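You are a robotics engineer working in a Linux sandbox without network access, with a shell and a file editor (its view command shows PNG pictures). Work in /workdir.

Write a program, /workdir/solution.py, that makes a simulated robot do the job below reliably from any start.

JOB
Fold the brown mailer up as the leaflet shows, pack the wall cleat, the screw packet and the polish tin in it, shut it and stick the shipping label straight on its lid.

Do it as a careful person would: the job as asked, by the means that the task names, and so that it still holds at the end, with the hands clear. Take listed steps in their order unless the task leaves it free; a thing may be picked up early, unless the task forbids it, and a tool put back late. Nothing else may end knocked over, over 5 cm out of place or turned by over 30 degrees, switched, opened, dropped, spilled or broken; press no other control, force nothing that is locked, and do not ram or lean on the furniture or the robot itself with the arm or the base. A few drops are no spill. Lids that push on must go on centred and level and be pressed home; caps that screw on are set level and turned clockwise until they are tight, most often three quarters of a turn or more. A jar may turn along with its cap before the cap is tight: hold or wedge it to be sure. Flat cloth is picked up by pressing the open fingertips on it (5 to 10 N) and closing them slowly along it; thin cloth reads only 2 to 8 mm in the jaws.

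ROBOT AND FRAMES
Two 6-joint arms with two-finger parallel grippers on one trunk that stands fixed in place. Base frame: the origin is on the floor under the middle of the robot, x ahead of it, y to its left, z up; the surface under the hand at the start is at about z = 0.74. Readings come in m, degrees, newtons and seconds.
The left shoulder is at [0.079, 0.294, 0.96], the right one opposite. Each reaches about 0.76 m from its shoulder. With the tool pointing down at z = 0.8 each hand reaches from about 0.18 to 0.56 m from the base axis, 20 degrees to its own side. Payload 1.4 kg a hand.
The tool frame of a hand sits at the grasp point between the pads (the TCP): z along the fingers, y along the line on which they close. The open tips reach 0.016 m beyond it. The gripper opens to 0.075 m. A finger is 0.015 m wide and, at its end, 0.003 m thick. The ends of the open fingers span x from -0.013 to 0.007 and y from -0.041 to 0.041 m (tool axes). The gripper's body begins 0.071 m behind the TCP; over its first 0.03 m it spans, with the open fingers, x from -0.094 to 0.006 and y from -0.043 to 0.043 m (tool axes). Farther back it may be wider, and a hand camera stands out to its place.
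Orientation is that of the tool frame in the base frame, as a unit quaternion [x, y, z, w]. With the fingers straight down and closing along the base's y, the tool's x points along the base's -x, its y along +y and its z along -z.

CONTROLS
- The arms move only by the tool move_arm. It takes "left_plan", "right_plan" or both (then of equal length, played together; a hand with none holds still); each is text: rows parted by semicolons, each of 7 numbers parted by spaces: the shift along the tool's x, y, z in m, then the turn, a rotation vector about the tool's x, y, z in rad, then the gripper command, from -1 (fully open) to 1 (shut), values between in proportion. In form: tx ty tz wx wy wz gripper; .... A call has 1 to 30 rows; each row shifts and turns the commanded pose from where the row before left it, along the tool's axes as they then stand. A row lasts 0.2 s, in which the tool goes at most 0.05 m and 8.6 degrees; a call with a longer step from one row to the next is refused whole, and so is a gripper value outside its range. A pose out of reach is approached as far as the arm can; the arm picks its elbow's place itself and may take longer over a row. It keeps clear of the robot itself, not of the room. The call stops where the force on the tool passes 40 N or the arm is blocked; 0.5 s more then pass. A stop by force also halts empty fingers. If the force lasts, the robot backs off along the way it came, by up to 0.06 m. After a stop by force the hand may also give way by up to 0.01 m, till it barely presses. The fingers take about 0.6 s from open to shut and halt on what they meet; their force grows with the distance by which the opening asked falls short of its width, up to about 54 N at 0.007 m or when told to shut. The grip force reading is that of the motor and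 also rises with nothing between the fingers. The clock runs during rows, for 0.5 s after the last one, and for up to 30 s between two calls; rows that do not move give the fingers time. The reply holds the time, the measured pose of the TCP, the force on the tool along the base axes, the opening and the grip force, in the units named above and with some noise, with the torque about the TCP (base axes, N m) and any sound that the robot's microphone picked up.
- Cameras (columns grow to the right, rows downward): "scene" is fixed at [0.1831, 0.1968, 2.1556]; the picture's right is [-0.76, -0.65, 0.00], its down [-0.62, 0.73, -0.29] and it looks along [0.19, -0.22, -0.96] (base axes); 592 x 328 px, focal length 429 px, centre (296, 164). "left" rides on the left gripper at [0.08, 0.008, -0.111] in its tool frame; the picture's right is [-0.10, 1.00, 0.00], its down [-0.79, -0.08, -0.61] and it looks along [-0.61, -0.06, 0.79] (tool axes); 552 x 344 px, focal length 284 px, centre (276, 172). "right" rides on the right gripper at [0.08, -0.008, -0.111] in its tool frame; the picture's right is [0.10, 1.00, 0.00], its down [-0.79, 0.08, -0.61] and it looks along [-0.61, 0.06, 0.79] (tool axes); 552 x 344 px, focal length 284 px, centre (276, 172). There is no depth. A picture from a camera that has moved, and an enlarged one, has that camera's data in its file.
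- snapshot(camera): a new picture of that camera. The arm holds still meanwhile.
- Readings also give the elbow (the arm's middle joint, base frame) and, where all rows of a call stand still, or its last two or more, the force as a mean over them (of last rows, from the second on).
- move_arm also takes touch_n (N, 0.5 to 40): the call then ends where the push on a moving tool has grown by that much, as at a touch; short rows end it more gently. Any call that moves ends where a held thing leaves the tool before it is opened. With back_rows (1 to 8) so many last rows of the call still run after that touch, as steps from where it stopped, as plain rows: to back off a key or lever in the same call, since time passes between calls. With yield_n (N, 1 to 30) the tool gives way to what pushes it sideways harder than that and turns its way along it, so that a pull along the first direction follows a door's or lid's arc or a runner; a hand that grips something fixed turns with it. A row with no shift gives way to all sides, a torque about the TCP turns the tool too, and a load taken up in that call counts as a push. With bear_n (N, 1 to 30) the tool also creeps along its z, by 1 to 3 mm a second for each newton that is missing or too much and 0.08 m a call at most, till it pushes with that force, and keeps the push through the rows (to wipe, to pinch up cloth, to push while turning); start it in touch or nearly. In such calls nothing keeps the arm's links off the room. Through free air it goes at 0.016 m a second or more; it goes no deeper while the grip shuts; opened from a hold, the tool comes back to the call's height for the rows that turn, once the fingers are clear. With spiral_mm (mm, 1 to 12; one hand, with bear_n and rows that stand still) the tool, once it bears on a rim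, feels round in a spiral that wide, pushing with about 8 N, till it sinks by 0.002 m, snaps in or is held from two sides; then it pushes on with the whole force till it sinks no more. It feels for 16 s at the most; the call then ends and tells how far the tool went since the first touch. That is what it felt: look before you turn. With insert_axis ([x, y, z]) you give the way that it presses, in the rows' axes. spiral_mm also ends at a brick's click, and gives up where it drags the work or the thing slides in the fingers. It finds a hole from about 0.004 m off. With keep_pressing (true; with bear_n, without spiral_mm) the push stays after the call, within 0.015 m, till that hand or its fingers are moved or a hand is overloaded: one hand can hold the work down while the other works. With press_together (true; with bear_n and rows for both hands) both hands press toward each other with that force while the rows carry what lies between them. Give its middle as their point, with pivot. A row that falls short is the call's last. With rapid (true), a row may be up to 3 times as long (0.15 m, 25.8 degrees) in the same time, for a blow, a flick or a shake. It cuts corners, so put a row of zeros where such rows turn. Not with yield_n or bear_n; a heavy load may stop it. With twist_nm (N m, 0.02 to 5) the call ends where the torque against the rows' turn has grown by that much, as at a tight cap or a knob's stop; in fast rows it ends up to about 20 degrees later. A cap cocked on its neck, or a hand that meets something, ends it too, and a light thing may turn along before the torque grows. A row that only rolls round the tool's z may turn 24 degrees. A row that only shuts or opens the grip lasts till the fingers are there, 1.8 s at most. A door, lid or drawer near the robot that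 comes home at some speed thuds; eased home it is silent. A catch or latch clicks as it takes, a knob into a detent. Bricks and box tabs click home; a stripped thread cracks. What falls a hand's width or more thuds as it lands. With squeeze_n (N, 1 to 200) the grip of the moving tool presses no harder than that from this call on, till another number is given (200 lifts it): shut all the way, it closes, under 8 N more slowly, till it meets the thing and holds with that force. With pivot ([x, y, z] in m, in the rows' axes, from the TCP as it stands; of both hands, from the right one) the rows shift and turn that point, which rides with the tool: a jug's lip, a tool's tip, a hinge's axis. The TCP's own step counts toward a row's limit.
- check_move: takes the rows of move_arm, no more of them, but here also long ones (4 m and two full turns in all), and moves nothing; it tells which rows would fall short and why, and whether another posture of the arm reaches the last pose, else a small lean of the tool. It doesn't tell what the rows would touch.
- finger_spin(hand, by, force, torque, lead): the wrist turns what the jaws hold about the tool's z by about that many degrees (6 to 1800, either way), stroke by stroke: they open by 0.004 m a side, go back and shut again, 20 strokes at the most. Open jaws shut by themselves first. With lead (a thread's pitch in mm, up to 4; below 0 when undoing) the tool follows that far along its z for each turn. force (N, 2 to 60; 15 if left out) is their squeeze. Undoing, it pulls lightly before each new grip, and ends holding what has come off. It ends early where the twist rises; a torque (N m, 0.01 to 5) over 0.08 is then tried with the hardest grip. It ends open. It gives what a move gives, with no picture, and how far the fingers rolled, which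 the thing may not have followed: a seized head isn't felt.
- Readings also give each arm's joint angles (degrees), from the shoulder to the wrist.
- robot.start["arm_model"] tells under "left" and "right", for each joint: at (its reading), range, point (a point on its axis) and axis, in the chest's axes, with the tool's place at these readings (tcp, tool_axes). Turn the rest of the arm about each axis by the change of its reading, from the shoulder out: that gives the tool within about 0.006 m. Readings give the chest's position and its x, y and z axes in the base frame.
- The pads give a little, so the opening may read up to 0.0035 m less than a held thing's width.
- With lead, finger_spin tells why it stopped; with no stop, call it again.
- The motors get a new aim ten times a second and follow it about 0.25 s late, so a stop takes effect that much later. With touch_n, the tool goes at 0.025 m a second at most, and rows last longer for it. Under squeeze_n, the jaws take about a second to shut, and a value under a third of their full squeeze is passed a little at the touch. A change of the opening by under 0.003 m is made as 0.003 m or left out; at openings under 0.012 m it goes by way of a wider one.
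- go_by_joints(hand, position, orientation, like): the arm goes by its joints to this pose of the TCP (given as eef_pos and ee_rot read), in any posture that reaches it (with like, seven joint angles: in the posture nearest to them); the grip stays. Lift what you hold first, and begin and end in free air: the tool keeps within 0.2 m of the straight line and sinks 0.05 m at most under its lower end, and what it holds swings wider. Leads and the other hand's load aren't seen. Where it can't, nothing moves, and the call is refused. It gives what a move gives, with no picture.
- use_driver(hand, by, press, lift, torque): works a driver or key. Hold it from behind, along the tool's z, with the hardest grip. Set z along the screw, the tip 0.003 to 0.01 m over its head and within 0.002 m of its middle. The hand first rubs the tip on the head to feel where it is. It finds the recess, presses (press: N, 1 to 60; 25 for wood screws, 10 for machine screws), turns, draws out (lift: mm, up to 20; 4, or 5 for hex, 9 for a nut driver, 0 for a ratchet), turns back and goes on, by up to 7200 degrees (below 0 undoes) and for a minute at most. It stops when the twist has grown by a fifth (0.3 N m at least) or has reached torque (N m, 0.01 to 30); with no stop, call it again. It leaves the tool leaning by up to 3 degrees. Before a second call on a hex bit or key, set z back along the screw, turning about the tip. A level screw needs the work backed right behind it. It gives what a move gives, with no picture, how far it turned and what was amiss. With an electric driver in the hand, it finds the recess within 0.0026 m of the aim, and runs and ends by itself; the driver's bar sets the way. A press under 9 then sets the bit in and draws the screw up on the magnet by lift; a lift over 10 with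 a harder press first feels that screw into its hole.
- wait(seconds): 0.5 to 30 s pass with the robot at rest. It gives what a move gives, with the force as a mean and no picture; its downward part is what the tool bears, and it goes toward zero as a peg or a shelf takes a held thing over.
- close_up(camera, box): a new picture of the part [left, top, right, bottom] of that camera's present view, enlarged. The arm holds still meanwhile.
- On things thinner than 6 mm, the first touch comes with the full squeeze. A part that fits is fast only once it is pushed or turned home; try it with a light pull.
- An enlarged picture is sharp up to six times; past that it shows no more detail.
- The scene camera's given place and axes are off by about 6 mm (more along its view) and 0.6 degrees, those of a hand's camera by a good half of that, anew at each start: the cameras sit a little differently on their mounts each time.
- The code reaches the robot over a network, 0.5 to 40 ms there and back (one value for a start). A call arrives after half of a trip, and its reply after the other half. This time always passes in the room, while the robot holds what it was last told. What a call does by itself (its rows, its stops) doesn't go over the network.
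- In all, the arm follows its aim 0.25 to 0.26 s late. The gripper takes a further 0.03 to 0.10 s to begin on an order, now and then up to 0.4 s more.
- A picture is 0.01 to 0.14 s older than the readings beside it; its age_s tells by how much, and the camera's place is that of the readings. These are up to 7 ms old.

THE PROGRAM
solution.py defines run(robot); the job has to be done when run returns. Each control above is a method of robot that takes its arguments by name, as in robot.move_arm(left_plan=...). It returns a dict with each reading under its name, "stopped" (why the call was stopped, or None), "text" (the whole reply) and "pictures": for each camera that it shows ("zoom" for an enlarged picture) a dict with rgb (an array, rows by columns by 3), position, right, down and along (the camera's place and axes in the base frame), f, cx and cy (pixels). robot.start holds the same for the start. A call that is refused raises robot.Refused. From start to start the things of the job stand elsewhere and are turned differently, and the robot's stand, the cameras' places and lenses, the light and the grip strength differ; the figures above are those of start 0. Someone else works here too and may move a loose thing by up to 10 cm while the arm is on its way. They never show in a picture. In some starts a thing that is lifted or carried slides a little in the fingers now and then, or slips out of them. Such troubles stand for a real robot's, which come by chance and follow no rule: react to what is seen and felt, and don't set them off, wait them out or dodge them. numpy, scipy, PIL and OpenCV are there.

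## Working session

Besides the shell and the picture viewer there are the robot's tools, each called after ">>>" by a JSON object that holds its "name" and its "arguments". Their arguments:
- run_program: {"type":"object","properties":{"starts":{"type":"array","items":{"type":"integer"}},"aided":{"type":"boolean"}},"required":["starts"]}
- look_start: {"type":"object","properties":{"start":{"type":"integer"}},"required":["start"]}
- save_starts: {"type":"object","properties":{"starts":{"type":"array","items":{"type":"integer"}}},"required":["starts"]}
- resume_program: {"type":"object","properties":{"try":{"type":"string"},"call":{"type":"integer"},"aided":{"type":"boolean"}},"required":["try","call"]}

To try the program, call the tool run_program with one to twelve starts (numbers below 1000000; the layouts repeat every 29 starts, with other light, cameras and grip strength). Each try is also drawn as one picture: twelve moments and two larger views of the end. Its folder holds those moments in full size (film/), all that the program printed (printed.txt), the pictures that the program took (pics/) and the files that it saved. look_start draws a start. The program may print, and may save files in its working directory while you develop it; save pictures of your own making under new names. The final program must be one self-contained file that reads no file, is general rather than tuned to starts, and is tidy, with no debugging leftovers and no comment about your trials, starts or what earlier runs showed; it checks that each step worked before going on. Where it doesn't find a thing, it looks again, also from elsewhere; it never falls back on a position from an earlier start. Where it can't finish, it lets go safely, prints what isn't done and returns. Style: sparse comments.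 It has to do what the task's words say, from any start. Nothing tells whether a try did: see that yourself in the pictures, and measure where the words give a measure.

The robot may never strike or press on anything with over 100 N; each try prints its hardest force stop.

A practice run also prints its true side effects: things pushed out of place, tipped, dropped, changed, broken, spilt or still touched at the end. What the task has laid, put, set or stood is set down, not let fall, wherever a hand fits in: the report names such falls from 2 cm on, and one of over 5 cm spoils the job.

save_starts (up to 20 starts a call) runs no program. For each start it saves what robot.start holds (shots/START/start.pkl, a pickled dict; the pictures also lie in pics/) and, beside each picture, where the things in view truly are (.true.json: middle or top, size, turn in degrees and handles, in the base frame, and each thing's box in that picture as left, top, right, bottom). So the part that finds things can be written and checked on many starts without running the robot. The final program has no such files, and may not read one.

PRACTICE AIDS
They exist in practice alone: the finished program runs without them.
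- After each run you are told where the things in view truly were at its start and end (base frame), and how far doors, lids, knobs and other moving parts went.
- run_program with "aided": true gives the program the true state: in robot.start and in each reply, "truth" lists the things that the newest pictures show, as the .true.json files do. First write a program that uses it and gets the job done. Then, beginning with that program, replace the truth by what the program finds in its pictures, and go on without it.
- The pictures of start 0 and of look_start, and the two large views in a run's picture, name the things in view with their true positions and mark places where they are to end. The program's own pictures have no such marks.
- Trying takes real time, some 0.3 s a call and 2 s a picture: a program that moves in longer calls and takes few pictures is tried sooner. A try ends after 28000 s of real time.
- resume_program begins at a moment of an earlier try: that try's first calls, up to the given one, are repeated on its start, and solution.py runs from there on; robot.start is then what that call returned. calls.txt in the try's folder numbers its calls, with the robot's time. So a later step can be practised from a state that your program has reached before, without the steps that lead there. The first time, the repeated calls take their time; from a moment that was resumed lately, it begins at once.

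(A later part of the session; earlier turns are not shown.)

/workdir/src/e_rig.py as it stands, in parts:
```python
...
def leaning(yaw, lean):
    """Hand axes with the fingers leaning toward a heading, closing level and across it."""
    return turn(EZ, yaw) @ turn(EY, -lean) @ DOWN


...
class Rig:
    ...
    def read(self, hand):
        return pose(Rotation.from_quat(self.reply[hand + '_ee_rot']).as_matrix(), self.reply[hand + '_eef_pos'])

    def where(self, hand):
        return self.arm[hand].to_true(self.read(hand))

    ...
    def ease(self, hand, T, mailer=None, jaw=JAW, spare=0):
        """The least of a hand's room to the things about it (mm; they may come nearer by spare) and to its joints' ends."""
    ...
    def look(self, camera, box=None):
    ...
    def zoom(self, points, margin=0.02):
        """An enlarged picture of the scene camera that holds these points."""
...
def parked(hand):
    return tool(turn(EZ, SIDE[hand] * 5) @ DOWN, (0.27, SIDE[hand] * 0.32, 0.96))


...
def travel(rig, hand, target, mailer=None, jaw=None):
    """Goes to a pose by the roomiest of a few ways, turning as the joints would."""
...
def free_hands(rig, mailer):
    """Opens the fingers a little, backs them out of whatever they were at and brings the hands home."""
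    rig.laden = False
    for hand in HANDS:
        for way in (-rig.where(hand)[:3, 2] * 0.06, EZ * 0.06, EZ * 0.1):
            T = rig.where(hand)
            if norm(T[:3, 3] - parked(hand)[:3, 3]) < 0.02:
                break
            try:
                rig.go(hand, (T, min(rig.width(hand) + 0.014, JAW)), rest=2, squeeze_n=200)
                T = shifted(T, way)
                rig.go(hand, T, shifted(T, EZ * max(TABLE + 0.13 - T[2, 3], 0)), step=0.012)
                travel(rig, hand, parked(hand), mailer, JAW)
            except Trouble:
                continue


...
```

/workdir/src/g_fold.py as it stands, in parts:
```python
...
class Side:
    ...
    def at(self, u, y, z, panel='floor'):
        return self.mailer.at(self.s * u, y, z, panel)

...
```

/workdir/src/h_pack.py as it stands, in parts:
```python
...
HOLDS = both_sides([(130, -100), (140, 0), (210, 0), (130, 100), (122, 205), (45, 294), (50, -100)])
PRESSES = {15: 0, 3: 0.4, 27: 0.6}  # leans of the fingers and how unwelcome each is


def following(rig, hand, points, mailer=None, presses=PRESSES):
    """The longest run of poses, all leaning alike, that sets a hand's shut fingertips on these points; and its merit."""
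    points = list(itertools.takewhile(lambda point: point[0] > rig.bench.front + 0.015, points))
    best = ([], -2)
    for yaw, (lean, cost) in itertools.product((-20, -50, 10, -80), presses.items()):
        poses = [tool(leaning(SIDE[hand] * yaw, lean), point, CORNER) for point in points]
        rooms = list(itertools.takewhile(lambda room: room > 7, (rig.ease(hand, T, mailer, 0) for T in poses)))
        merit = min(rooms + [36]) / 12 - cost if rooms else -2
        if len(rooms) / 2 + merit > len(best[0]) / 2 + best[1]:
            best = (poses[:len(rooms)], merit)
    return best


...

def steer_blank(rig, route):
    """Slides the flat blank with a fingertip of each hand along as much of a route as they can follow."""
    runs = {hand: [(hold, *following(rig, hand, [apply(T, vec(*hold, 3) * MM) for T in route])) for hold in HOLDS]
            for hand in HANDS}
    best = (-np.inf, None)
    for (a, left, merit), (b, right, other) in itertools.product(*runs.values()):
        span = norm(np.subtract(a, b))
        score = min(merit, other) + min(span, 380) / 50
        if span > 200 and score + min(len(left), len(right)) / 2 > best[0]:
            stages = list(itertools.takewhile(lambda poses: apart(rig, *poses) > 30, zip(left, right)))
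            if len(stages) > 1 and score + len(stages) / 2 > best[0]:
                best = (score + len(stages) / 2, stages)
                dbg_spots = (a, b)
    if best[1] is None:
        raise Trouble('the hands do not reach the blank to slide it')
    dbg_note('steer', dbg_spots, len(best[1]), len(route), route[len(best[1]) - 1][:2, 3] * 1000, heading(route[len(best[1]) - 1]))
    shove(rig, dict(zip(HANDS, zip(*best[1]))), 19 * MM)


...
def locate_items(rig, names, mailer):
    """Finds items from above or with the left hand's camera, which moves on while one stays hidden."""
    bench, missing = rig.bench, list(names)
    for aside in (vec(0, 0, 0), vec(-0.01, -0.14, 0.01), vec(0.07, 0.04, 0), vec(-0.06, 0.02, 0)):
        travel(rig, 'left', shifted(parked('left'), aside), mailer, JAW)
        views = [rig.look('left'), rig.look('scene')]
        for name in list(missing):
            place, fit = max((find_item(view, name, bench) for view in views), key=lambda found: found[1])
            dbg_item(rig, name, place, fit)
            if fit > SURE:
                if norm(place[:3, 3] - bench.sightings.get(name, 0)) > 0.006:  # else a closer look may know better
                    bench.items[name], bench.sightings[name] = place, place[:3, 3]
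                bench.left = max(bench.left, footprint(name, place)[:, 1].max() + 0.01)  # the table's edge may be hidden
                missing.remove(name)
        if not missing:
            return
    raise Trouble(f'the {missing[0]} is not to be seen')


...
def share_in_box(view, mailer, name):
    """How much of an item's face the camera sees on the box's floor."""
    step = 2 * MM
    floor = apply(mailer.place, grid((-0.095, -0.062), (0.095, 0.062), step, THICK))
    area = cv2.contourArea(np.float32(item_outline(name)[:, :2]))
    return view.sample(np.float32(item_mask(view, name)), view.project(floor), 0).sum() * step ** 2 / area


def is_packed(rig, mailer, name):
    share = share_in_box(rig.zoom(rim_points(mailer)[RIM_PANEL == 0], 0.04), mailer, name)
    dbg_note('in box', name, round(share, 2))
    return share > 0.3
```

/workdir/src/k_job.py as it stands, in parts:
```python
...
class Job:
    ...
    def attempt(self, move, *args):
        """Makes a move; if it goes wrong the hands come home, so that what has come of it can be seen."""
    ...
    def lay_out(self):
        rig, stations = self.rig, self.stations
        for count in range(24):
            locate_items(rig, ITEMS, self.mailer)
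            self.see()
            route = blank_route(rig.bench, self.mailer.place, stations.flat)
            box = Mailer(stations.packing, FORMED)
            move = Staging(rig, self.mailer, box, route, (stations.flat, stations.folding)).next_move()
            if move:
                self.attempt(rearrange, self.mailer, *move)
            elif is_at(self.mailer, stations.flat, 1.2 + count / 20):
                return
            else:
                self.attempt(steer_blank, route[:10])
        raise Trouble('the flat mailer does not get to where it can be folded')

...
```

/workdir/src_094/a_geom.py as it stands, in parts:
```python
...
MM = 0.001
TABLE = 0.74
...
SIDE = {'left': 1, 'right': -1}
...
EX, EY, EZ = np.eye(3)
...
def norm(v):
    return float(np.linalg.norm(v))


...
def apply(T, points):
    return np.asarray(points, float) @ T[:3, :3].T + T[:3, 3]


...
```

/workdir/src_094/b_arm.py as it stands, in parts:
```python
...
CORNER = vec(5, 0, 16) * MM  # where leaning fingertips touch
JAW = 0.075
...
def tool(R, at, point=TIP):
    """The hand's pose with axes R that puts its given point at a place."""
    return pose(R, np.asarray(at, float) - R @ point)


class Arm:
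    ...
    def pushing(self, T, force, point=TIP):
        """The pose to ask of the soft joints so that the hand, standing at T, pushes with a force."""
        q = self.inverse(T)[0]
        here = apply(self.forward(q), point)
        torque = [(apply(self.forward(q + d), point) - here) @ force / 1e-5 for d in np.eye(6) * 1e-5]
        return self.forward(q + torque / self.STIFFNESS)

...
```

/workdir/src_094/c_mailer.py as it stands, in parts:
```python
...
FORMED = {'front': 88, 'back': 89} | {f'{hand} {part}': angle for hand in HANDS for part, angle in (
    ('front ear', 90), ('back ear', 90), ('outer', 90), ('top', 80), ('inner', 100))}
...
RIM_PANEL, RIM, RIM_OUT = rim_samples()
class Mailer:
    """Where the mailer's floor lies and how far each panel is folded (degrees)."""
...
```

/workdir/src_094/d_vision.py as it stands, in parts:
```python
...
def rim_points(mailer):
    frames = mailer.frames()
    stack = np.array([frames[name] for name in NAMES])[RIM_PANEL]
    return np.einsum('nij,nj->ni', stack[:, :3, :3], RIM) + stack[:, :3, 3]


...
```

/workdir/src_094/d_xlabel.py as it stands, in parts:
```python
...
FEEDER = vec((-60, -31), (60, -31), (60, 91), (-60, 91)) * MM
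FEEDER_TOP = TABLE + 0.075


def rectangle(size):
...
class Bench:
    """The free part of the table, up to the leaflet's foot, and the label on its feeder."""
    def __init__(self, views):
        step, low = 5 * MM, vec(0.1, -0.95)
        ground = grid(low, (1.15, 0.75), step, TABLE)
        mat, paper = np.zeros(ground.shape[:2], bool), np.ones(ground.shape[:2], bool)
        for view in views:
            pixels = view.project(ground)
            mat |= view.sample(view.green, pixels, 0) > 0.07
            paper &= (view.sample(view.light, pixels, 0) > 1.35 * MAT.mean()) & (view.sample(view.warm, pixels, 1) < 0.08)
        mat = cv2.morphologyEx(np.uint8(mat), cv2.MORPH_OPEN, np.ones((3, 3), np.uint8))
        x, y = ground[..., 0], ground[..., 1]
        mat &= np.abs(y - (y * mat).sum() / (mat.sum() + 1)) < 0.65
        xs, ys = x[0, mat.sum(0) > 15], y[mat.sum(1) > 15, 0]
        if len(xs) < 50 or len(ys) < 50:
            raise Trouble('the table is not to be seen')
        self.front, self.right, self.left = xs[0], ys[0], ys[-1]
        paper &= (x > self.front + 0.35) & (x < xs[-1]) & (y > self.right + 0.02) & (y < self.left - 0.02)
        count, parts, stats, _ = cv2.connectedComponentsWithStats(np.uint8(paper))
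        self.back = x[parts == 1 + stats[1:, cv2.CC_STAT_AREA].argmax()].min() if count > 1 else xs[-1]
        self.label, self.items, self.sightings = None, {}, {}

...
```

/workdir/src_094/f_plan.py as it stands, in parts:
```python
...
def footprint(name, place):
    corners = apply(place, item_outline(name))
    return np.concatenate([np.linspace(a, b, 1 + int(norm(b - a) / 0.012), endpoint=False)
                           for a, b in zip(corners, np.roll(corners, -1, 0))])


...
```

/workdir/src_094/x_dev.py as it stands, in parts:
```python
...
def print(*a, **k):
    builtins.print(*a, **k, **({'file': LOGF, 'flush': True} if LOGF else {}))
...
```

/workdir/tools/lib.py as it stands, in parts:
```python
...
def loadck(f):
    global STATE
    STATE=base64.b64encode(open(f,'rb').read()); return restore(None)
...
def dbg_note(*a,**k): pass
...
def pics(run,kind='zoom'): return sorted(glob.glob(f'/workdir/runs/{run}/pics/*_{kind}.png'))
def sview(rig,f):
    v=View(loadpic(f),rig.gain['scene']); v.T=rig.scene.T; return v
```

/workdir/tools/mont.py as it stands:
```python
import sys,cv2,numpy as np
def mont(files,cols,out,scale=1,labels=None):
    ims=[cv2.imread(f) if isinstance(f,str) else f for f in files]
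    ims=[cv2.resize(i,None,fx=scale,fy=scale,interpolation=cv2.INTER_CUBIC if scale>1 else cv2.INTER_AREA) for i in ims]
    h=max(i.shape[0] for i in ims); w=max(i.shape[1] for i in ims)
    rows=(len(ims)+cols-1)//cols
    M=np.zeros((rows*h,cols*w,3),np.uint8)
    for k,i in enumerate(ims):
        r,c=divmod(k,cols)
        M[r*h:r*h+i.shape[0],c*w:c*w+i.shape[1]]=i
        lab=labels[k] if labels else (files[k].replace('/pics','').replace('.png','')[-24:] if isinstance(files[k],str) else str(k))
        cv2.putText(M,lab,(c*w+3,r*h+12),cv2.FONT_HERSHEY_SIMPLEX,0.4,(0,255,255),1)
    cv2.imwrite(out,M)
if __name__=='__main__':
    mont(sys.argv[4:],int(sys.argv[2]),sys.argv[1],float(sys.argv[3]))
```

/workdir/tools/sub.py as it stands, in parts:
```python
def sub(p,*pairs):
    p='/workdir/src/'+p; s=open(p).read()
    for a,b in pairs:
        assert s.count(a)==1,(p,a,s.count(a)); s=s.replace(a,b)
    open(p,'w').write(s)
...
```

```bash
cd /workdir && cp -r src src_095 && python3 - <<'EOF'
exec(open('/workdir/tools/sub.py').read())
sub('d_xlabel.py',
("""        x, y = ground[..., 0], ground[..., 1]
        mat &= np.abs(y - (y * mat).sum() / (mat.sum() + 1)) < 0.65
        xs, ys = x[0, mat.sum(0) > 15], y[mat.sum(1) > 15, 0]
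""","""        _, parts, stats, _ = cv2.connectedComponentsWithStats(mat)
        mat &= stats[parts, cv2.CC_STAT_AREA] > 500
        x, y = ground[..., 0], ground[..., 1]
        mat &= np.abs(y - (y * mat).sum() / (mat.sum() + 1)) < 0.65
        xs, ys = x[0, mat.sum(0) > 15], y[mat.sum(1) > 15, 0]
"""),
("""        self.front, self.right, self.left = xs[0], ys[0], ys[-1]
""","""        self.front, self.right = xs[0], ys[0]
        self.left = self.right + np.clip(ys[-1] - ys[0], *MAT_WIDTH)  # the side bench may hide that edge
"""),
("FEEDER_TOP = TABLE + 0.075\n","FEEDER_TOP = TABLE + 0.075\nMAT_WIDTH = (0.915, 0.925)\n"))
sub('h_pack.py',
("""                bench.left = max(bench.left, footprint(name, place)[:, 1].max() + 0.01)  # the table's edge may be hidden
""",""),
("PRESSES = {15: 0, 3: 0.4, 27: 0.6}","PRESSES = {15: 0, 9: 0.2, 3: 0.5, 27: 0.6}"),
("""        merit = min(rooms + [36]) / 12 - cost if rooms else -2
""","""        if len(rooms) > 1:
            cost += 3 * max(digging(rig.arm[hand], poses[0], points[len(rooms) // 2] - points[0]) - 1.15, 0)
        merit = min(rooms + [36]) / 12 - cost if rooms else -2
"""),
("""def following(rig""","""def digging(arm, T, way):
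    \"\"\"How much harder a fingertip bears for each newton that it drags with; past a point it jams.\"\"\"
    along, up = (apply(arm.pushing(T, 0.1 * force, CORNER) - T, CORNER)[2] for force in (way / (norm(way) + 1e-9), EZ))
    return along / up


def following(rig"""),
("def steer_blank(rig, route):","def steer_blank(rig, route, lead):"),
("zip(*best[1]))), 19 * MM)","zip(*best[1]))), lead)"),
("""    share = share_in_box(rig.zoom(rim_points(mailer)[RIM_PANEL == 0], 0.04), mailer, name)
    dbg_note('in box', name, round(share, 2))
    return share > 0.3
""","""    \"\"\"Looks into the box from above and, as its walls may hide an item, with the left hand's camera.\"\"\"
    share = share_in_box(rig.zoom(rim_points(mailer)[RIM_PANEL == 0], 0.04), mailer, name)
    dbg_note('in box', name, round(share, 2))
    if share < 0.3:
        eye = rig.arm['left'].camera[:3, 3]
        views = [tool(mailer.place[:3, :3] @ leaning(yaw, lean), mailer.at(-100, -15, 300), eye) for yaw in (0, 30) for lean in (0, -12)]
        travel(rig, 'left', max(views, key=lambda T: min(rig.ease('left', T, mailer), 30)), mailer, JAW)
        share = share_in_box(rig.look('left'), mailer, name)
        dbg_note('in box, by hand', name, round(share, 2))
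        travel(rig, 'left', parked('left'), mailer, JAW)
    return share > 0.3
"""))
sub('k_job.py',
("""        rig, stations = self.rig, self.stations
        for count""","""        rig, stations, smooth = self.rig, self.stations, True
        for count"""),
("self.attempt(steer_blank, route[:10])","smooth = self.attempt(steer_blank, route[:10], (19 if smooth else 8) * MM)"))
sub('e_rig.py',
("for way in (-rig.where(hand)[:3, 2] * 0.06, EZ * 0.06, EZ * 0.1):","for way in (-rig.where(hand)[:3, 2] * 0.06, EZ * 0.06, EY * -SIDE[hand] * 0.06, EZ * 0.1):"))
EOF
cat src/a_geom.py | sed -n 1,60p; cat tools/lib.py
```

```text
"""Folds a roll-end mailer, packs it, shuts it and labels it with two arms."""
import heapq
import itertools
import re

import cv2
import numpy as np
from scipy.ndimage import map_coordinates
from scipy.optimize import least_squares
from scipy.spatial.transform import Rotation

MM = 0.001
TABLE = 0.74
HANDS = ('left', 'right')
SIDE = {'left': 1, 'right': -1}
OTHER = {'left': 'right', 'right': 'left'}
EX, EY, EZ = np.eye(3)


class Trouble(Exception):
    """A step did not work."""


def vec(*values):
    return np.array(values, float)


def norm(v):
    return float(np.linalg.norm(v))


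def unit(v):
    return np.asarray(v, float) / norm(v)


def cosd(a):
    return np.cos(np.radians(a))


def sind(a):
    return np.sin(np.radians(a))


def wrap(degrees, period=360):
    return (degrees + period / 2) % period - period / 2


def rot(rotvec):
    return cv2.Rodrigues(np.asarray(rotvec, float))[0]


def rotvec(matrix):
    return Rotation.from_matrix(matrix).as_rotvec()


def turn(axis, degrees):
    return rot(unit(axis) * np.radians(degrees))


def pose(R=None, p=(0, 0, 0)):
import glob,pickle,json,sys,os
sys.path.insert(0,'/workdir/tools')
for _f in sorted(glob.glob('/workdir/src/[a-w]_*.py'))+['/workdir/src/x_dev.py']:
    exec(compile(open(_f).read(),_f,'exec'))
from mont import mont
def shot(n): return pickle.load(open('/workdir/shots/%d/start.pkl'%n,'rb'))
def truth(n): return {t['name']:t for t in json.load(open(sorted(glob.glob('/workdir/shots/%d/pics/*scene*.true.json'%n))[0]))['things']}
def loadck(f):
    global STATE
    STATE=base64.b64encode(open(f,'rb').read()); return restore(None)
def loadpic(f):
    j=json.load(open(f.replace('.png','.json'))); j['rgb']=cv2.imread(f)[...,::-1].copy(); return j

# ---- offline collision model
def _seg(a,b,n): return np.linspace(np.array(a,float),np.array(b,float),n)
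def _finger():
    P=[]
    for z in list(np.arange(16,-20,-4.0))+list(np.arange(-20,-65,-7.0)):
        xm=np.interp(-z,[-16,-8,0,12,24,35,42,49,54,64],[-6,-12,-22,-34,-46,-58,-68,-82,-94,-94]); t=np.interp(-z,[-16,55],[2.5,20])
        for x in np.linspace(xm,6,max(2,int((6-xm)/10)+1)):
            P+= [(x,0,z),(x,t,z)]
    return np.array(P)
FING=_finger()
BODY=np.array([(x,y,z) for x in np.linspace(-94,6,8) for y in np.linspace(-45,45,7) for z in (-64,-80,-95)]
  +[(-44+30*cosd(a),30*sind(a),z) for a in range(0,360,30) for z in (-105,-125,-145)]
  +[(80+a,b,-111+c) for a in (-15,15) for b in (-21,0,21) for c in (-15,15)]+[(x,y,-111) for x in range(-10,80,12) for y in (-6,6)],float)
def hand_pts(T,w,fingers=True):
    F=[FING*(1,s,1)+(0,s*w*500,0) for s in (-1,1)]
    if fingers=='only': return apply(T,np.vstack(F)*MM)
    if not fingers: F=[f[f[:,2]<-20] for f in F]
    return apply(T,np.vstack(F+[BODY])*MM)
def arm_balls(arm,T):
    q,_=arm.inverse(arm.to_read(T)); _,(s,e,p,w),R4=arm.chain(q)
    C=np.vstack([_seg(e,p,7),_seg(p,w,3),w+R4[:,2]*0.04,w+R4[:,2]*0.075,w-R4[:,2]*0.02]); return C,np.r_[[0.035]*7,[0.038]*3,0.033,0.033,0.03]
def poly_dist(o,p):
    a,b=o,np.roll(o,-1,0); d=b-a
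    t=np.clip(((p[:,None]-a)*d).sum(-1)/(d*d).sum(-1),0,1)
    return np.linalg.norm(p[:,None]-a-t[...,None]*d,axis=-1).min(1)*~inside(o,p)
def panel_gaps(m,P,r=0,names=None):
    fr=m.frames(); out={}
    for n in names or NAMES:
        q=apply(inv(fr[n]),P); out[n]=float((np.hypot(poly_dist(PANELS[n][3],q[:,:2]),q[:,2]-CARD/2)-CARD/2-r).min())*1000
    return out
def body_gap(P,r=0): return float((np.maximum(P[:,0]-0.162,P[:,2]-0.862)-r).min())*1000
def report(arm,T,w,m=None,skip=(),fingers=True):
    H=hand_pts(T,w,fingers); C,r=arm_balls(arm,T)
    o=dict(room=arm.room(arm.to_read(T)),table=min((hand_pts(T,w,False)[:,2]-TABLE).min(),(C[:,2]-r-TABLE).min())*1000,body=min(body_gap(H),body_gap(C[5:],r[5:])))
    if m is not None:
        names=[n for n in NAMES if n not in skip]
        g=panel_gaps(m,H,names=names or ["floor"]); g2=panel_gaps(m,C,r,names=names or ["floor"]); g={k:min(g[k],g2[k]) for k in g}
        k=min(g,key=g.get); o[k]=g[k]
    return o
def fmt(o): return ' '.join('%s=%.0f'%kv for kv in o.items())
def arms_gap(arms,Ts,ws):
    S=[]
    for h in HANDS:
        H=hand_pts(Ts[h],ws[h]); C,r=arm_balls(arms[h],Ts[h]); S.append((np.vstack([H,C]),np.r_[np.zeros(len(H)),r]))
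    from scipy.spatial.distance import cdist
    return float((cdist(S[0][0],S[1][0])-S[0][1][:,None]-S[1][1]).min())*1000
def draw(m,hands,eye,at,arms=None,f=700,size=(460,360),label=''):
    """hands: list of (hand,T,w); eye, at in mailer mm"""
    eye,at=m.at(*eye),m.at(*at); z=unit(at-eye); x=unit(np.cross(z,EZ if abs(z[2])<0.99 else m.way(0,1))); C=inv(pose(np.c_[x,np.cross(z,x),z],eye))
    im=np.full((size[1],size[0],3),(90,120,80),np.uint8); zb=np.full(im.shape[:2],0.0)
    U,V=np.meshgrid((np.arange(size[0])-size[0]/2)/f,(np.arange(size[1])-size[1]/2)/f)
    def face(P,col):
        q=apply(C,P); n=np.cross(q[1]-q[0],q[2]-q[0])
        for k in range(3,len(q)):
            if norm(n)<1e-9: n=np.cross(q[1]-q[0],q[k]-q[0])
        if norm(n)<1e-12 or q[:,2].min()<0.02: return
        n=unit(n); px=np.round((q[:,:2]/q[:,2:]*f+np.array(size)/2)*16).astype(np.int32)
        mk=np.zeros(im.shape[:2],np.uint8); cv2.fillPoly(mk,[px],1,shift=4); cv2.polylines(mk,[px],True,2,shift=4)
        iz=(n[0]*U+n[1]*V+n[2])/(n@q[0]+1e-12); iz=np.clip(iz,1/q[:,2].max(),1/q[:,2].min()); ok=(mk>0)&(iz>zb-1e-4); zb[ok]=iz[ok]
        im[ok]=np.array(col)*(0.6+0.4*abs(n@unit((0.3,-0.5,-0.8)))); im[ok&(mk==2)]=np.array(col)*0.45
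    def prism(T,A,B,col):
        A,B=apply(T,np.array(A,float)),apply(T,np.array(B,float)); face(A,col); face(B,col)
        for i in range(len(A)): face(np.array([A[i-1],A[i],B[i]]),col); face(np.array([A[i-1],B[i],B[i-1]]),col)
    def box(T,lo,hi,col): prism(T,*[[vec(x,y,z)*MM for x,y in ((lo[0],lo[1]),(hi[0],lo[1]),(hi[0],hi[1]),(lo[0],hi[1]))] for z in (lo[2],hi[2])],col)
    for n,T in m.frames().items():
        o=PANELS[n][3]
        for zz,col in ((0,(110,150,200)),(CARD,(130,190,235))): face(apply(T,np.c_[o,np.full(len(o),zz)]),col)
    for h,T,w in hands:
        col=(200,120,120) if h=='left' else (120,120,210)
        ol=[(6,16),(-6,16),(-22,0),(-58,-35),(-94,-54),(-94,-64),(6,-64)]
        for s in (-1,1): prism(T,[vec(x,s*w*500,z)*MM for x,z in ol],[vec(x,s*(w*500+2.5+(16-z)*17.5/71),z)*MM for x,z in ol],col)
        box(T,(-94,-45,-95),(6,45,-64),col); box(T,(-70,-26,-190),(-18,26,-95),col); box(T,(66,-14,-125),(94,14,-97),(60,60,60)); box(T,(-18,-4,-115),(66,4,-107),(60,60,60))
    cv2.putText(im,label,(3,size[1]-5),cv2.FONT_HERSHEY_SIMPLEX,0.4,(255,255,255),1)
    return im
ARMS={h:Arm(h,shot(16)) for h in HANDS}

class Dry(Rig):
    """offline rig: prints least room and gaps per call"""
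    def __init__(s,m=None,skip=(),quiet=False):
        s.arm={h:Arm(h,shot(16)) for h in HANDS}; s.aim={h:parked(h) for h in HANDS}; s.grip=dict.fromkeys(HANDS,-1.0); s.m=m; s.skip=skip; s.n=0; s.worst={}; s.quiet=quiet; s.shots=[]; s.bench=None
    def read(s,h): return s.aim[h]
    def force(s,h): return vec(0,0,getattr(s,"fz",18))
    def width(s,h): return (1-s.grip[h])/2*JAW
    def play(s,tracks,**o):
        W={}
        for k in range(max(map(len,tracks.values()))):
            ws={h:s.width(h) for h in HANDS}
            for h,t in tracks.items():
                s.aim[h]=t[k][0]; ws[h]=(1-t[k][1])/2*JAW
            r={}
            for h in tracks:
                r.update({h[0]+':'+a:b for a,b in report(s.arm[h],s.aim[h],ws[h],s.m,s.skip,fingers=False).items()})
            r['arms']=arms_gap(s.arm,s.aim,ws)
            for a,b in r.items(): W[a]=min(W.get(a,1e9),b); s.worst[a]=min(s.worst.get(a,1e9),b)
        s.n+=1; s.shots.append([(h,s.aim[h].copy(),s.width(h)) for h in HANDS])
        bad={a:b for a,b in W.items() if b<(8 if 'room' in a else 20)}
        if bad and not s.quiet: print(' ',s.n,fmt(bad))
def dbg(*a,**k): pass
def dbl(*a,**k): pass
Dry.pause=lambda s,t:None
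Dry.where=lambda s,h:s.goal(h)
def layout(n):
    s=shot(n); t=truth(n); p=s['pictures']['scene']; b=Bench([View(p,balance(p['rgb']))])
    for k in [n]+[k for k in map(int,os.listdir('/workdir/shots')) if k%29==n%29]:
        l=truth(k).get('shipping label')
        if l: break
    b.label=pose(turn(EZ,l['yaw']),l['centre']); m=t['brown mailer']
    b.items={k:on_table(*t[k]['centre'][:2],t[k]['yaw']+90*(t[k]['size'][0]>t[k]['size'][1])) for k in ITEMS if k in t}
    return b,Mailer(on_table(*m['centre'][:2],m['yaw'])),b.items
def dbg_note(*a,**k): pass
dbg_travel=dbg_seen=dbg_item=dbg_label=dbg_note
def overlay(v,m,col=(0,255,255)):
    im=np.ascontiguousarray(v.rgb.clip(0,255).astype(np.uint8)[...,::-1])
    for c in m.corners().values(): cv2.polylines(im,[np.round(v.project(c)*16).astype(np.int32)],True,col,1,cv2.LINE_AA,4)
    return im
def pics(run,kind='zoom'): return sorted(glob.glob(f'/workdir/runs/{run}/pics/*_{kind}.png'))
def sview(rig,f):
    v=View(loadpic(f),rig.gain['scene']); v.T=rig.scene.T; return v
```

```bash
cd /workdir && cat src/f_plan.py src/d_wares.py
```

```text
# ---------------------------------------------------------------- laying out the work

PIVOT = vec(0, 60, 0) * MM  # the flat blank turns about this point in the least room
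CARRY_LEANS = (0, 10, 20, 30)
LEANS = {'wall cleat': (8, 16, 24), 'screw packet': (0, 8, 16, 24), 'polish tin': (12, 18)}


class Ground:
    """A map of how far each place on the table is from some outlines."""

    STEP, LOW = 3 * MM, vec(0, -0.8)

    def __init__(self, outlines):
        free = np.ones((500, 340), np.uint8)
        for outline in outlines:
            cv2.fillPoly(free, [np.round((outline[:, :2] - self.LOW) / self.STEP).astype(np.int32)], 0)
        self.map = (cv2.distanceTransform(free, cv2.DIST_L2, 5) - cv2.distanceTransform(1 - free, cv2.DIST_L2, 5)) * self.STEP

    def room(self, points):
        """The least distance of a set of points, or of each of several sets."""
        cells = (points[..., :2] - self.LOW) / self.STEP
        return map_coordinates(self.map, [cells[..., 1], cells[..., 0]], order=1, mode='nearest').min(-1, initial=1)


def footprint(name, place):
    corners = apply(place, item_outline(name))
    return np.concatenate([np.linspace(a, b, 1 + int(norm(b - a) / 0.012), endpoint=False)
                           for a, b in zip(corners, np.roll(corners, -1, 0))])


def others(bench, name):
    return [footprint(other, place) for other, place in bench.items.items() if other != name]


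def lying(mailer):
    return [corners for corners in mailer.corners().values() if corners[:, 2].min() < TABLE + THICK]


class Stations:
    """Where the mailer lies for each stage of the job."""

    def __init__(self, bench):
        feeder = apply(bench.label, flat(np.vstack([FEEDER, rectangle(LABEL)])))[:, 1].max()
        x = max(0.378, bench.front + 0.05)
        y = min(max(0, feeder + 0.275), bench.left - 0.355)
        self.flat = on_table(min(0.352, bench.back - 0.345), y, -90)
        self.folding = on_table(x + 0.003, y, -92)
        self.first_wall = on_table(x - 0.001, y, -91)
        self.last_wall = on_table(x, max(y + 0.06, feeder + 0.375), -90)
        self.packing = on_table(x - 0.005, max(y - 0.04, feeder + 0.2, -0.11), -70)
        self.shutting = on_table(0.378, min(max(0, feeder + 0.28), bench.left - 0.26), -90)
        self.left_wing = on_table(0.378, min(self.shutting[1, 3], bench.left - 0.32), -90)


def blank_route(bench, start, goal):
    """Places along which the flat blank gets to its goal with the most room."""
    a, b = apply(start, PIVOT), apply(goal, PIVOT)
    shortest = wrap(heading(goal) - heading(start))
    best = (-np.inf, None)
    for angle, x, y, early in itertools.product({shortest, shortest - 360 * np.sign(shortest)}, (0, 0.03, 0.06),
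                                                (0, -0.02, 0.02), (0, 0.5, 1)):
        if abs(angle) > 250:
            continue
        via = b + vec(x, y, 0)
        first = np.sign(angle) * min(abs(angle), 50) * early
        stages = [(a, 0), (via, first), (via, angle), (b, angle)]
        route = [start]
        for (p, u), (q, v) in zip(stages, stages[1:]):
            count = int(np.ceil(max(norm(q - p) / 0.02, abs(v - u) / 6)))
            route += [tool(turn(EZ, u + t * (v - u)) @ start[:3, :3], p + t * (q - p), PIVOT)
                      for t in np.linspace(0, 1, count + 1)[1:]]
        rims = [apply(place, RIM[::3]) for place in route[1:] or route]
        room = min(min(bench.clearance(rim, 0), rim[:, 0].min() - 0.11, bench.left + 0.01 - rim[:, 1].max()) for rim in rims)
        score = 10 * min(room, 0.02) - 0.5 * np.vstack(rims)[:, 1].max() - 0.001 * len(route)
        if score > best[0]:
            best = (score, route)
    return best[1]


def grasp_room(rig, name, T, mailer, ground, play=0.02):
    """How much room the left hand has to come down round an item (mm)."""
    jaw = ITEMS[name][0] * MM + play
    points = rig.arm['left'].spheres(T, jaw)[0]
    crowd = 20 + (ground.room(points[points[:, 2] < TABLE + THICK + 4 * MM]) - 4 * MM) / MM
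    return min(rig.ease('left', T, mailer, jaw), rig.ease('left', shifted(T, EZ * 0.07), mailer), 4 * crowd - 60)


def best_grasp(rig, name, place, mailer, leans):
    """The roomiest pose in which the left hand takes an item, with its lean; or None."""
    ground = Ground(others(rig.bench, name) + lying(mailer))
    yaws = range(-105, 106, 15) if name == 'polish tin' else (heading(place) + 90, heading(place) - 90)
    options = [(tool(leaning(yaw, lean), place[:3, 3]), lean) for yaw in yaws for lean in leans]
    rooms = [min(grasp_room(rig, name, T, mailer, ground), 60) - 0.2 * lean for T, lean in options]
    return options[int(np.argmax(rooms))] if max(rooms) > 12 else None


def drag_path(rig, name, place, mailer):
    """The shortest way along which an item can slide to where the hand can take it: shifts, or None."""
    bench, step, half = rig.bench, 0.01, 30
    shifts = grid((-half * step,) * 2, ((half + 0.5) * step,) * 2, step, 0)
    feet = footprint(name, place) + shifts[:, :, None]
    room = np.min([Ground(others(bench, name) + lying(mailer)).room(feet), bench.left - feet[..., 1].max(-1),
                   feet[..., 0].min(-1) - bench.front], 0)
    least = min(room[half, half] - 2 * MM, 0.01)
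    queue, seen = [(0, [(half, half)])], set()
    while queue:
        cost, cells = heapq.heappop(queue)
        here = cells[-1]
        if here in seen:
            continue
        seen.add(here)
        shift = shifts[here]
        if norm(shift) > 0.03 and room[here] > 0.015 and here[0] % 2 == here[1] % 2 == 0 and all(
                best_grasp(rig, name, shifted(place, shift - unit(shift) * lag), mailer, CARRY_LEANS) for lag in (-0.005, 0.01)):
            return [shifts[cell] for cell in cells[:0:-2]][::-1]
        for move in itertools.product((-1, 0, 1), repeat=2):
            cell = (here[0] + move[0], here[1] + move[1])
            if cell not in seen and 0 <= min(cell) and max(cell) <= 2 * half and room[cell] > least:
                heapq.heappush(queue, (cost + norm(move) * (1 + 200 * max(0.025 - room[cell], 0)), cells + [cell]))
    return None


class Staging:
    """Chooses how to get the items out of the blank's way, to places from where they can be packed."""

    def __init__(self, rig, mailer, box, route=(), stations=()):
        self.rig, self.mailer, self.box = rig, mailer, box
        self.swept, self.work = (Ground([corners for place in places for corners in lying(Mailer(place))])
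                                 for places in (route, stations))

    def room(self, foot):
        return min(self.swept.room(foot) - 0.012, self.work.room(foot) - 0.026)

    def suits(self, name, place):
        return self.room(footprint(name, place)) > 0 and best_grasp(self.rig, name, place, self.box, LEANS[name])

    def spot(self, name, lean, before=np.inf):
        """The foremost free place along the table's left edge, or None."""
        bench = self.rig.bench
        ground, spots = Ground(others(bench, name) + lying(self.mailer)), []
        for x, y, yaw in itertools.product(np.arange(bench.front + 0.03, min(before, 0.62), 0.01),
                                           bench.left - np.arange(0.033, 0.3, 0.01), (0, -30, 30, -60)):
            place = on_table(x, y, yaw + 90)
            foot = footprint(name, place)
            room = min(self.room(foot) - 0.005, ground.room(foot) - 0.014, bench.left - 0.005 - foot[:, 1].max(),
                       foot[:, 0].min() - bench.front - 0.003)
            if room > 0:
                spots.append((x - 0.5 * y + abs(yaw) / 1500 - 2 * min(room, 0.008), yaw, place))
        for _, yaw, place in sorted(spots, key=lambda spot: spot[0]):
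            if (grasp_room(self.rig, name, tool(leaning(yaw, lean), place[:3, 3]), self.mailer, ground) > 20
                    and self.suits(name, place)):
                return place
        return None

    def next_move(self):
        """An item with its grasp and the place to carry it to, or with no grasp and the shifts to drag it by."""
        rig, items = self.rig, self.rig.bench.items
        names = sorted(items, key=lambda name: items[name][0, 3])
        amiss = [name for name in names if not self.suits(name, items[name])]
        grasps = {name: best_grasp(rig, name, items[name], self.mailer, CARRY_LEANS) for name in names}
        for name in sorted(names, key=lambda name: (name not in amiss, bool(grasps[name]))) * bool(amiss):
            if grasps[name]:
                goal = self.spot(name, grasps[name][1], np.inf if name in amiss else items[name][0, 3] - 0.025)
            else:
                goal = drag_path(rig, name, items[name], self.mailer)
            if goal is not None:
                return name, grasps[name], goal
        return None


ITEMS = {'wall cleat': (44, 130), 'screw packet': (48, 70), 'polish tin': (52, 52)}
THICK = 16 * MM


def item_outline(name):
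    """Corners of an item's foot; x runs across its narrow side."""
    a, b = vec(*ITEMS[name]) * MM / 2
    if a == b:
        return np.array([(a * cosd(t), a * sind(t), 0) for t in range(0, 360, 15)])
    return vec((a, b, 0), (-a, b, 0), (-a, -b, 0), (a, -b, 0))


def item_mask(view, name):
    warm, yellow = view.warm, view.yellow
    mask = {'wall cleat': (warm > 0.27) & (yellow > 0.3 * warm) & (yellow < 0.85 * warm),
            'screw packet': yellow < -0.18,
            'polish tin': (warm > 0.35) & (yellow < 0.25 * warm)}[name].astype(np.uint8)
    kernel = np.ones((3, 3), np.uint8)
    return cv2.morphologyEx(cv2.morphologyEx(mask, cv2.MORPH_CLOSE, kernel), cv2.MORPH_OPEN, kernel)


def hull(points):
    return cv2.convexHull(np.float32(points))[:, 0]


def find_item(view, name, bench):
    """The pose of an item that lies flat on the table and how well its shape fits (0 to 1), or None."""
    foot = item_outline(name)
    corners = np.vstack([foot, foot + EZ * THICK])
    area = cv2.contourArea(np.float32(foot[:, :2]))
    best = (None, 0)
    for contour in cv2.findContours(item_mask(view, name), cv2.RETR_EXTERNAL, cv2.CHAIN_APPROX_NONE)[0]:
        pixels = hull(contour[:, 0] + 0.5)
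        if len(pixels) < 4 or view.rays(pixels)[:, 2].max() > -0.1:
            continue
        ground = np.float32(view.on_level(pixels, TABLE + THICK / 2)[:, :2])
        if not 0.6 < cv2.contourArea(ground) / area < 2.2:
            continue
        centre, (w, h), yaw = cv2.minAreaRect(ground)
        rim = np.concatenate([np.linspace(a, b, 1 + int(norm(b - a) / 2), endpoint=False)
                              for a, b in zip(pixels, np.roll(pixels, -1, 0))])

        def placed(x):
            return pose(turn(EZ, x[2]), (x[0] * MM, x[1] * MM, TABLE))

        def misfit(x):
            shape = hull(view.project(apply(placed(x), corners)))
            return [cv2.pointPolygonTest(shape, (float(u), float(v)), True) - 0.5 for u, v in rim]

        x = vec(centre[0] / MM, centre[1] / MM, yaw + 90 * (w > h))
        x += least_squares(lambda d: misfit(x + d - 100), np.full(3, 100.0), diff_step=1e-3, loss='soft_l1').x - 100
        shape = hull(view.project(apply(placed(x), corners)))
        common = cv2.intersectConvexConvex(shape, pixels)[0]
        overlap = common / (cv2.contourArea(shape) + cv2.contourArea(pixels) - common)
        if overlap > best[1] and bench.holds(placed(x)):
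            best = (placed(x), overlap)
    return best
```

```bash
cd /workdir && cat > /tmp/b1.py <<'EOF'
exec(open('/workdir/tools/lib.py').read())
o=[]
for d in sorted(glob.glob('/workdir/runs/095_start*')+glob.glob('/workdir/runs/08[78]_start*'),key=lambda d:int(d.split('start')[1])%29):
    if not os.path.exists(d+'/ck_1.pkl'): continue
    rig,st=loadck(d+'/ck_1.pkl'); b=rig.bench; n=int(d.split('start')[1])
    fs=pics(os.path.basename(d),'scene')[:2]
    nb=Bench([sview(rig,f) for f in fs])
    mailer=Mailer(st['stations'].packing,FORMED)
    eye=rig.arm['left'].camera[:3,3]
    views=[tool(mailer.place[:3,:3]@leaning(yaw,lean),mailer.at(-100,-15,300),eye) for yaw in (0,30) for lean in (0,-12)]
    print(n%29,n,[round(v*1000) for v in (b.front,b.back,b.left,b.right)],[round(v*1000) for v in (nb.front,nb.back,nb.left,nb.right)],[round(rig.ease('left',T,mailer)) for T in views])
EOF
python3 /tmp/b1.py
```

```text
0 348 [310, 820, 390, -530] [310, 820, 390, -530] [3, -40, -21, -60]
0 0 [310, 820, 390, -530] [310, 820, 390, -530] [3, -39, -20, -60]
1 1 [260, 760, 435, -480] [260, 760, 435, -480] [-2, -44, -25, -66]
2 350 [260, 760, 465, -530] [260, 760, 390, -530] [4, -39, -20, -59]
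2 2 [260, 760, 390, -530] [260, 760, 390, -530] [4, -38, -18, -59]
3 3 [310, 825, 335, -580] [310, 825, 335, -580] [-23, -46, -30, -47]
4 4 [160, 620, 390, -530] [160, 620, 390, -530] [5, -30, -11, -69]
4 4 [160, 620, 390, -530] [160, 620, 390, -530] [5, -31, -11, -69]
5 353 [260, 740, 440, -480] [260, 740, 440, -480] [-2, -44, -25, -65]
5 5 [260, 740, 435, -480] [260, 740, 435, -480] [-1, -44, -25, -64]
6 354 [310, 790, 340, -580] [310, 790, 340, -580] [-25, -68, -44, -68]
6 6 [310, 790, 340, -580] [310, 790, 340, -580] [-26, -68, -44, -68]
7 7 [260, 765, 440, -480] [260, 765, 440, -480] [2, -40, -21, -61]
8 356 [310, 820, 390, -530] [310, 820, 390, -530] [-7, -49, -29, -71]
8 8 [310, 815, 390, -525] [310, 815, 390, -525] [-8, -50, -30, -71]
9 357 [260, 770, 440, -475] [260, 770, 440, -475] [7, -35, -16, -56]
9 9 [260, 770, 440, -480] [260, 770, 440, -480] [7, -35, -16, -56]
10 10 [205, 705, 390, -530] [205, 705, 390, -530] [0, -42, -22, -64]
11 359 [260, 755, 390, -530] [260, 755, 390, -530] [11, -32, -13, -51]
11 11 [260, 755, 385, -530] [260, 755, 385, -530] [13, -29, -10, -51]
12 12 [260, 740, 440, -480] [260, 740, 440, -480] [9, -33, -14, -53]
14 14 [165, 660, 440, -480] [165, 660, 440, -480] [18, -24, -5, -45]
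14 14 [165, 660, 440, -480] [165, 660, 440, -480] [18, -24, -5, -45]
17 17 [310, 820, 235, -680] [310, 820, 235, -680] [-68, -85, -78, -96]
17 17 [310, 820, 235, -680] [310, 820, 235, -680] [-68, -85, -78, -96]
20 368 [210, 710, 390, -530] [210, 710, 390, -530] [4, -39, -20, -59]
20 20 [210, 710, 390, -525] [210, 710, 390, -525] [4, -39, -21, -58]
20 20 [210, 710, 390, -525] [210, 710, 390, -525] [4, -39, -21, -58]
23 23 [185, 660, 440, -475] [185, 660, 440, -475] [5, -37, -18, -58]
23 23 [185, 660, 440, -480] [185, 660, 440, -480] [5, -37, -18, -58]
24 372 [210, 725, 390, -530] [210, 725, 390, -530] [9, -33, -13, -55]
25 373 [210, 730, 390, -530] [210, 730, 390, -530] [9, -33, -13, -54]
25 25 [210, 730, 390, -525] [210, 730, 390, -525] [9, -32, -13, -54]
26 374 [260, 765, 440, -480] [260, 765, 440, -480] [6, -36, -15, -57]
28 376 [260, 780, 445, -475] [260, 780, 445, -475] [16, -16, 0, -42]
28 28 [260, 780, 440, -480] [260, 780, 440, -480] [15, -18, -1, -46]
```

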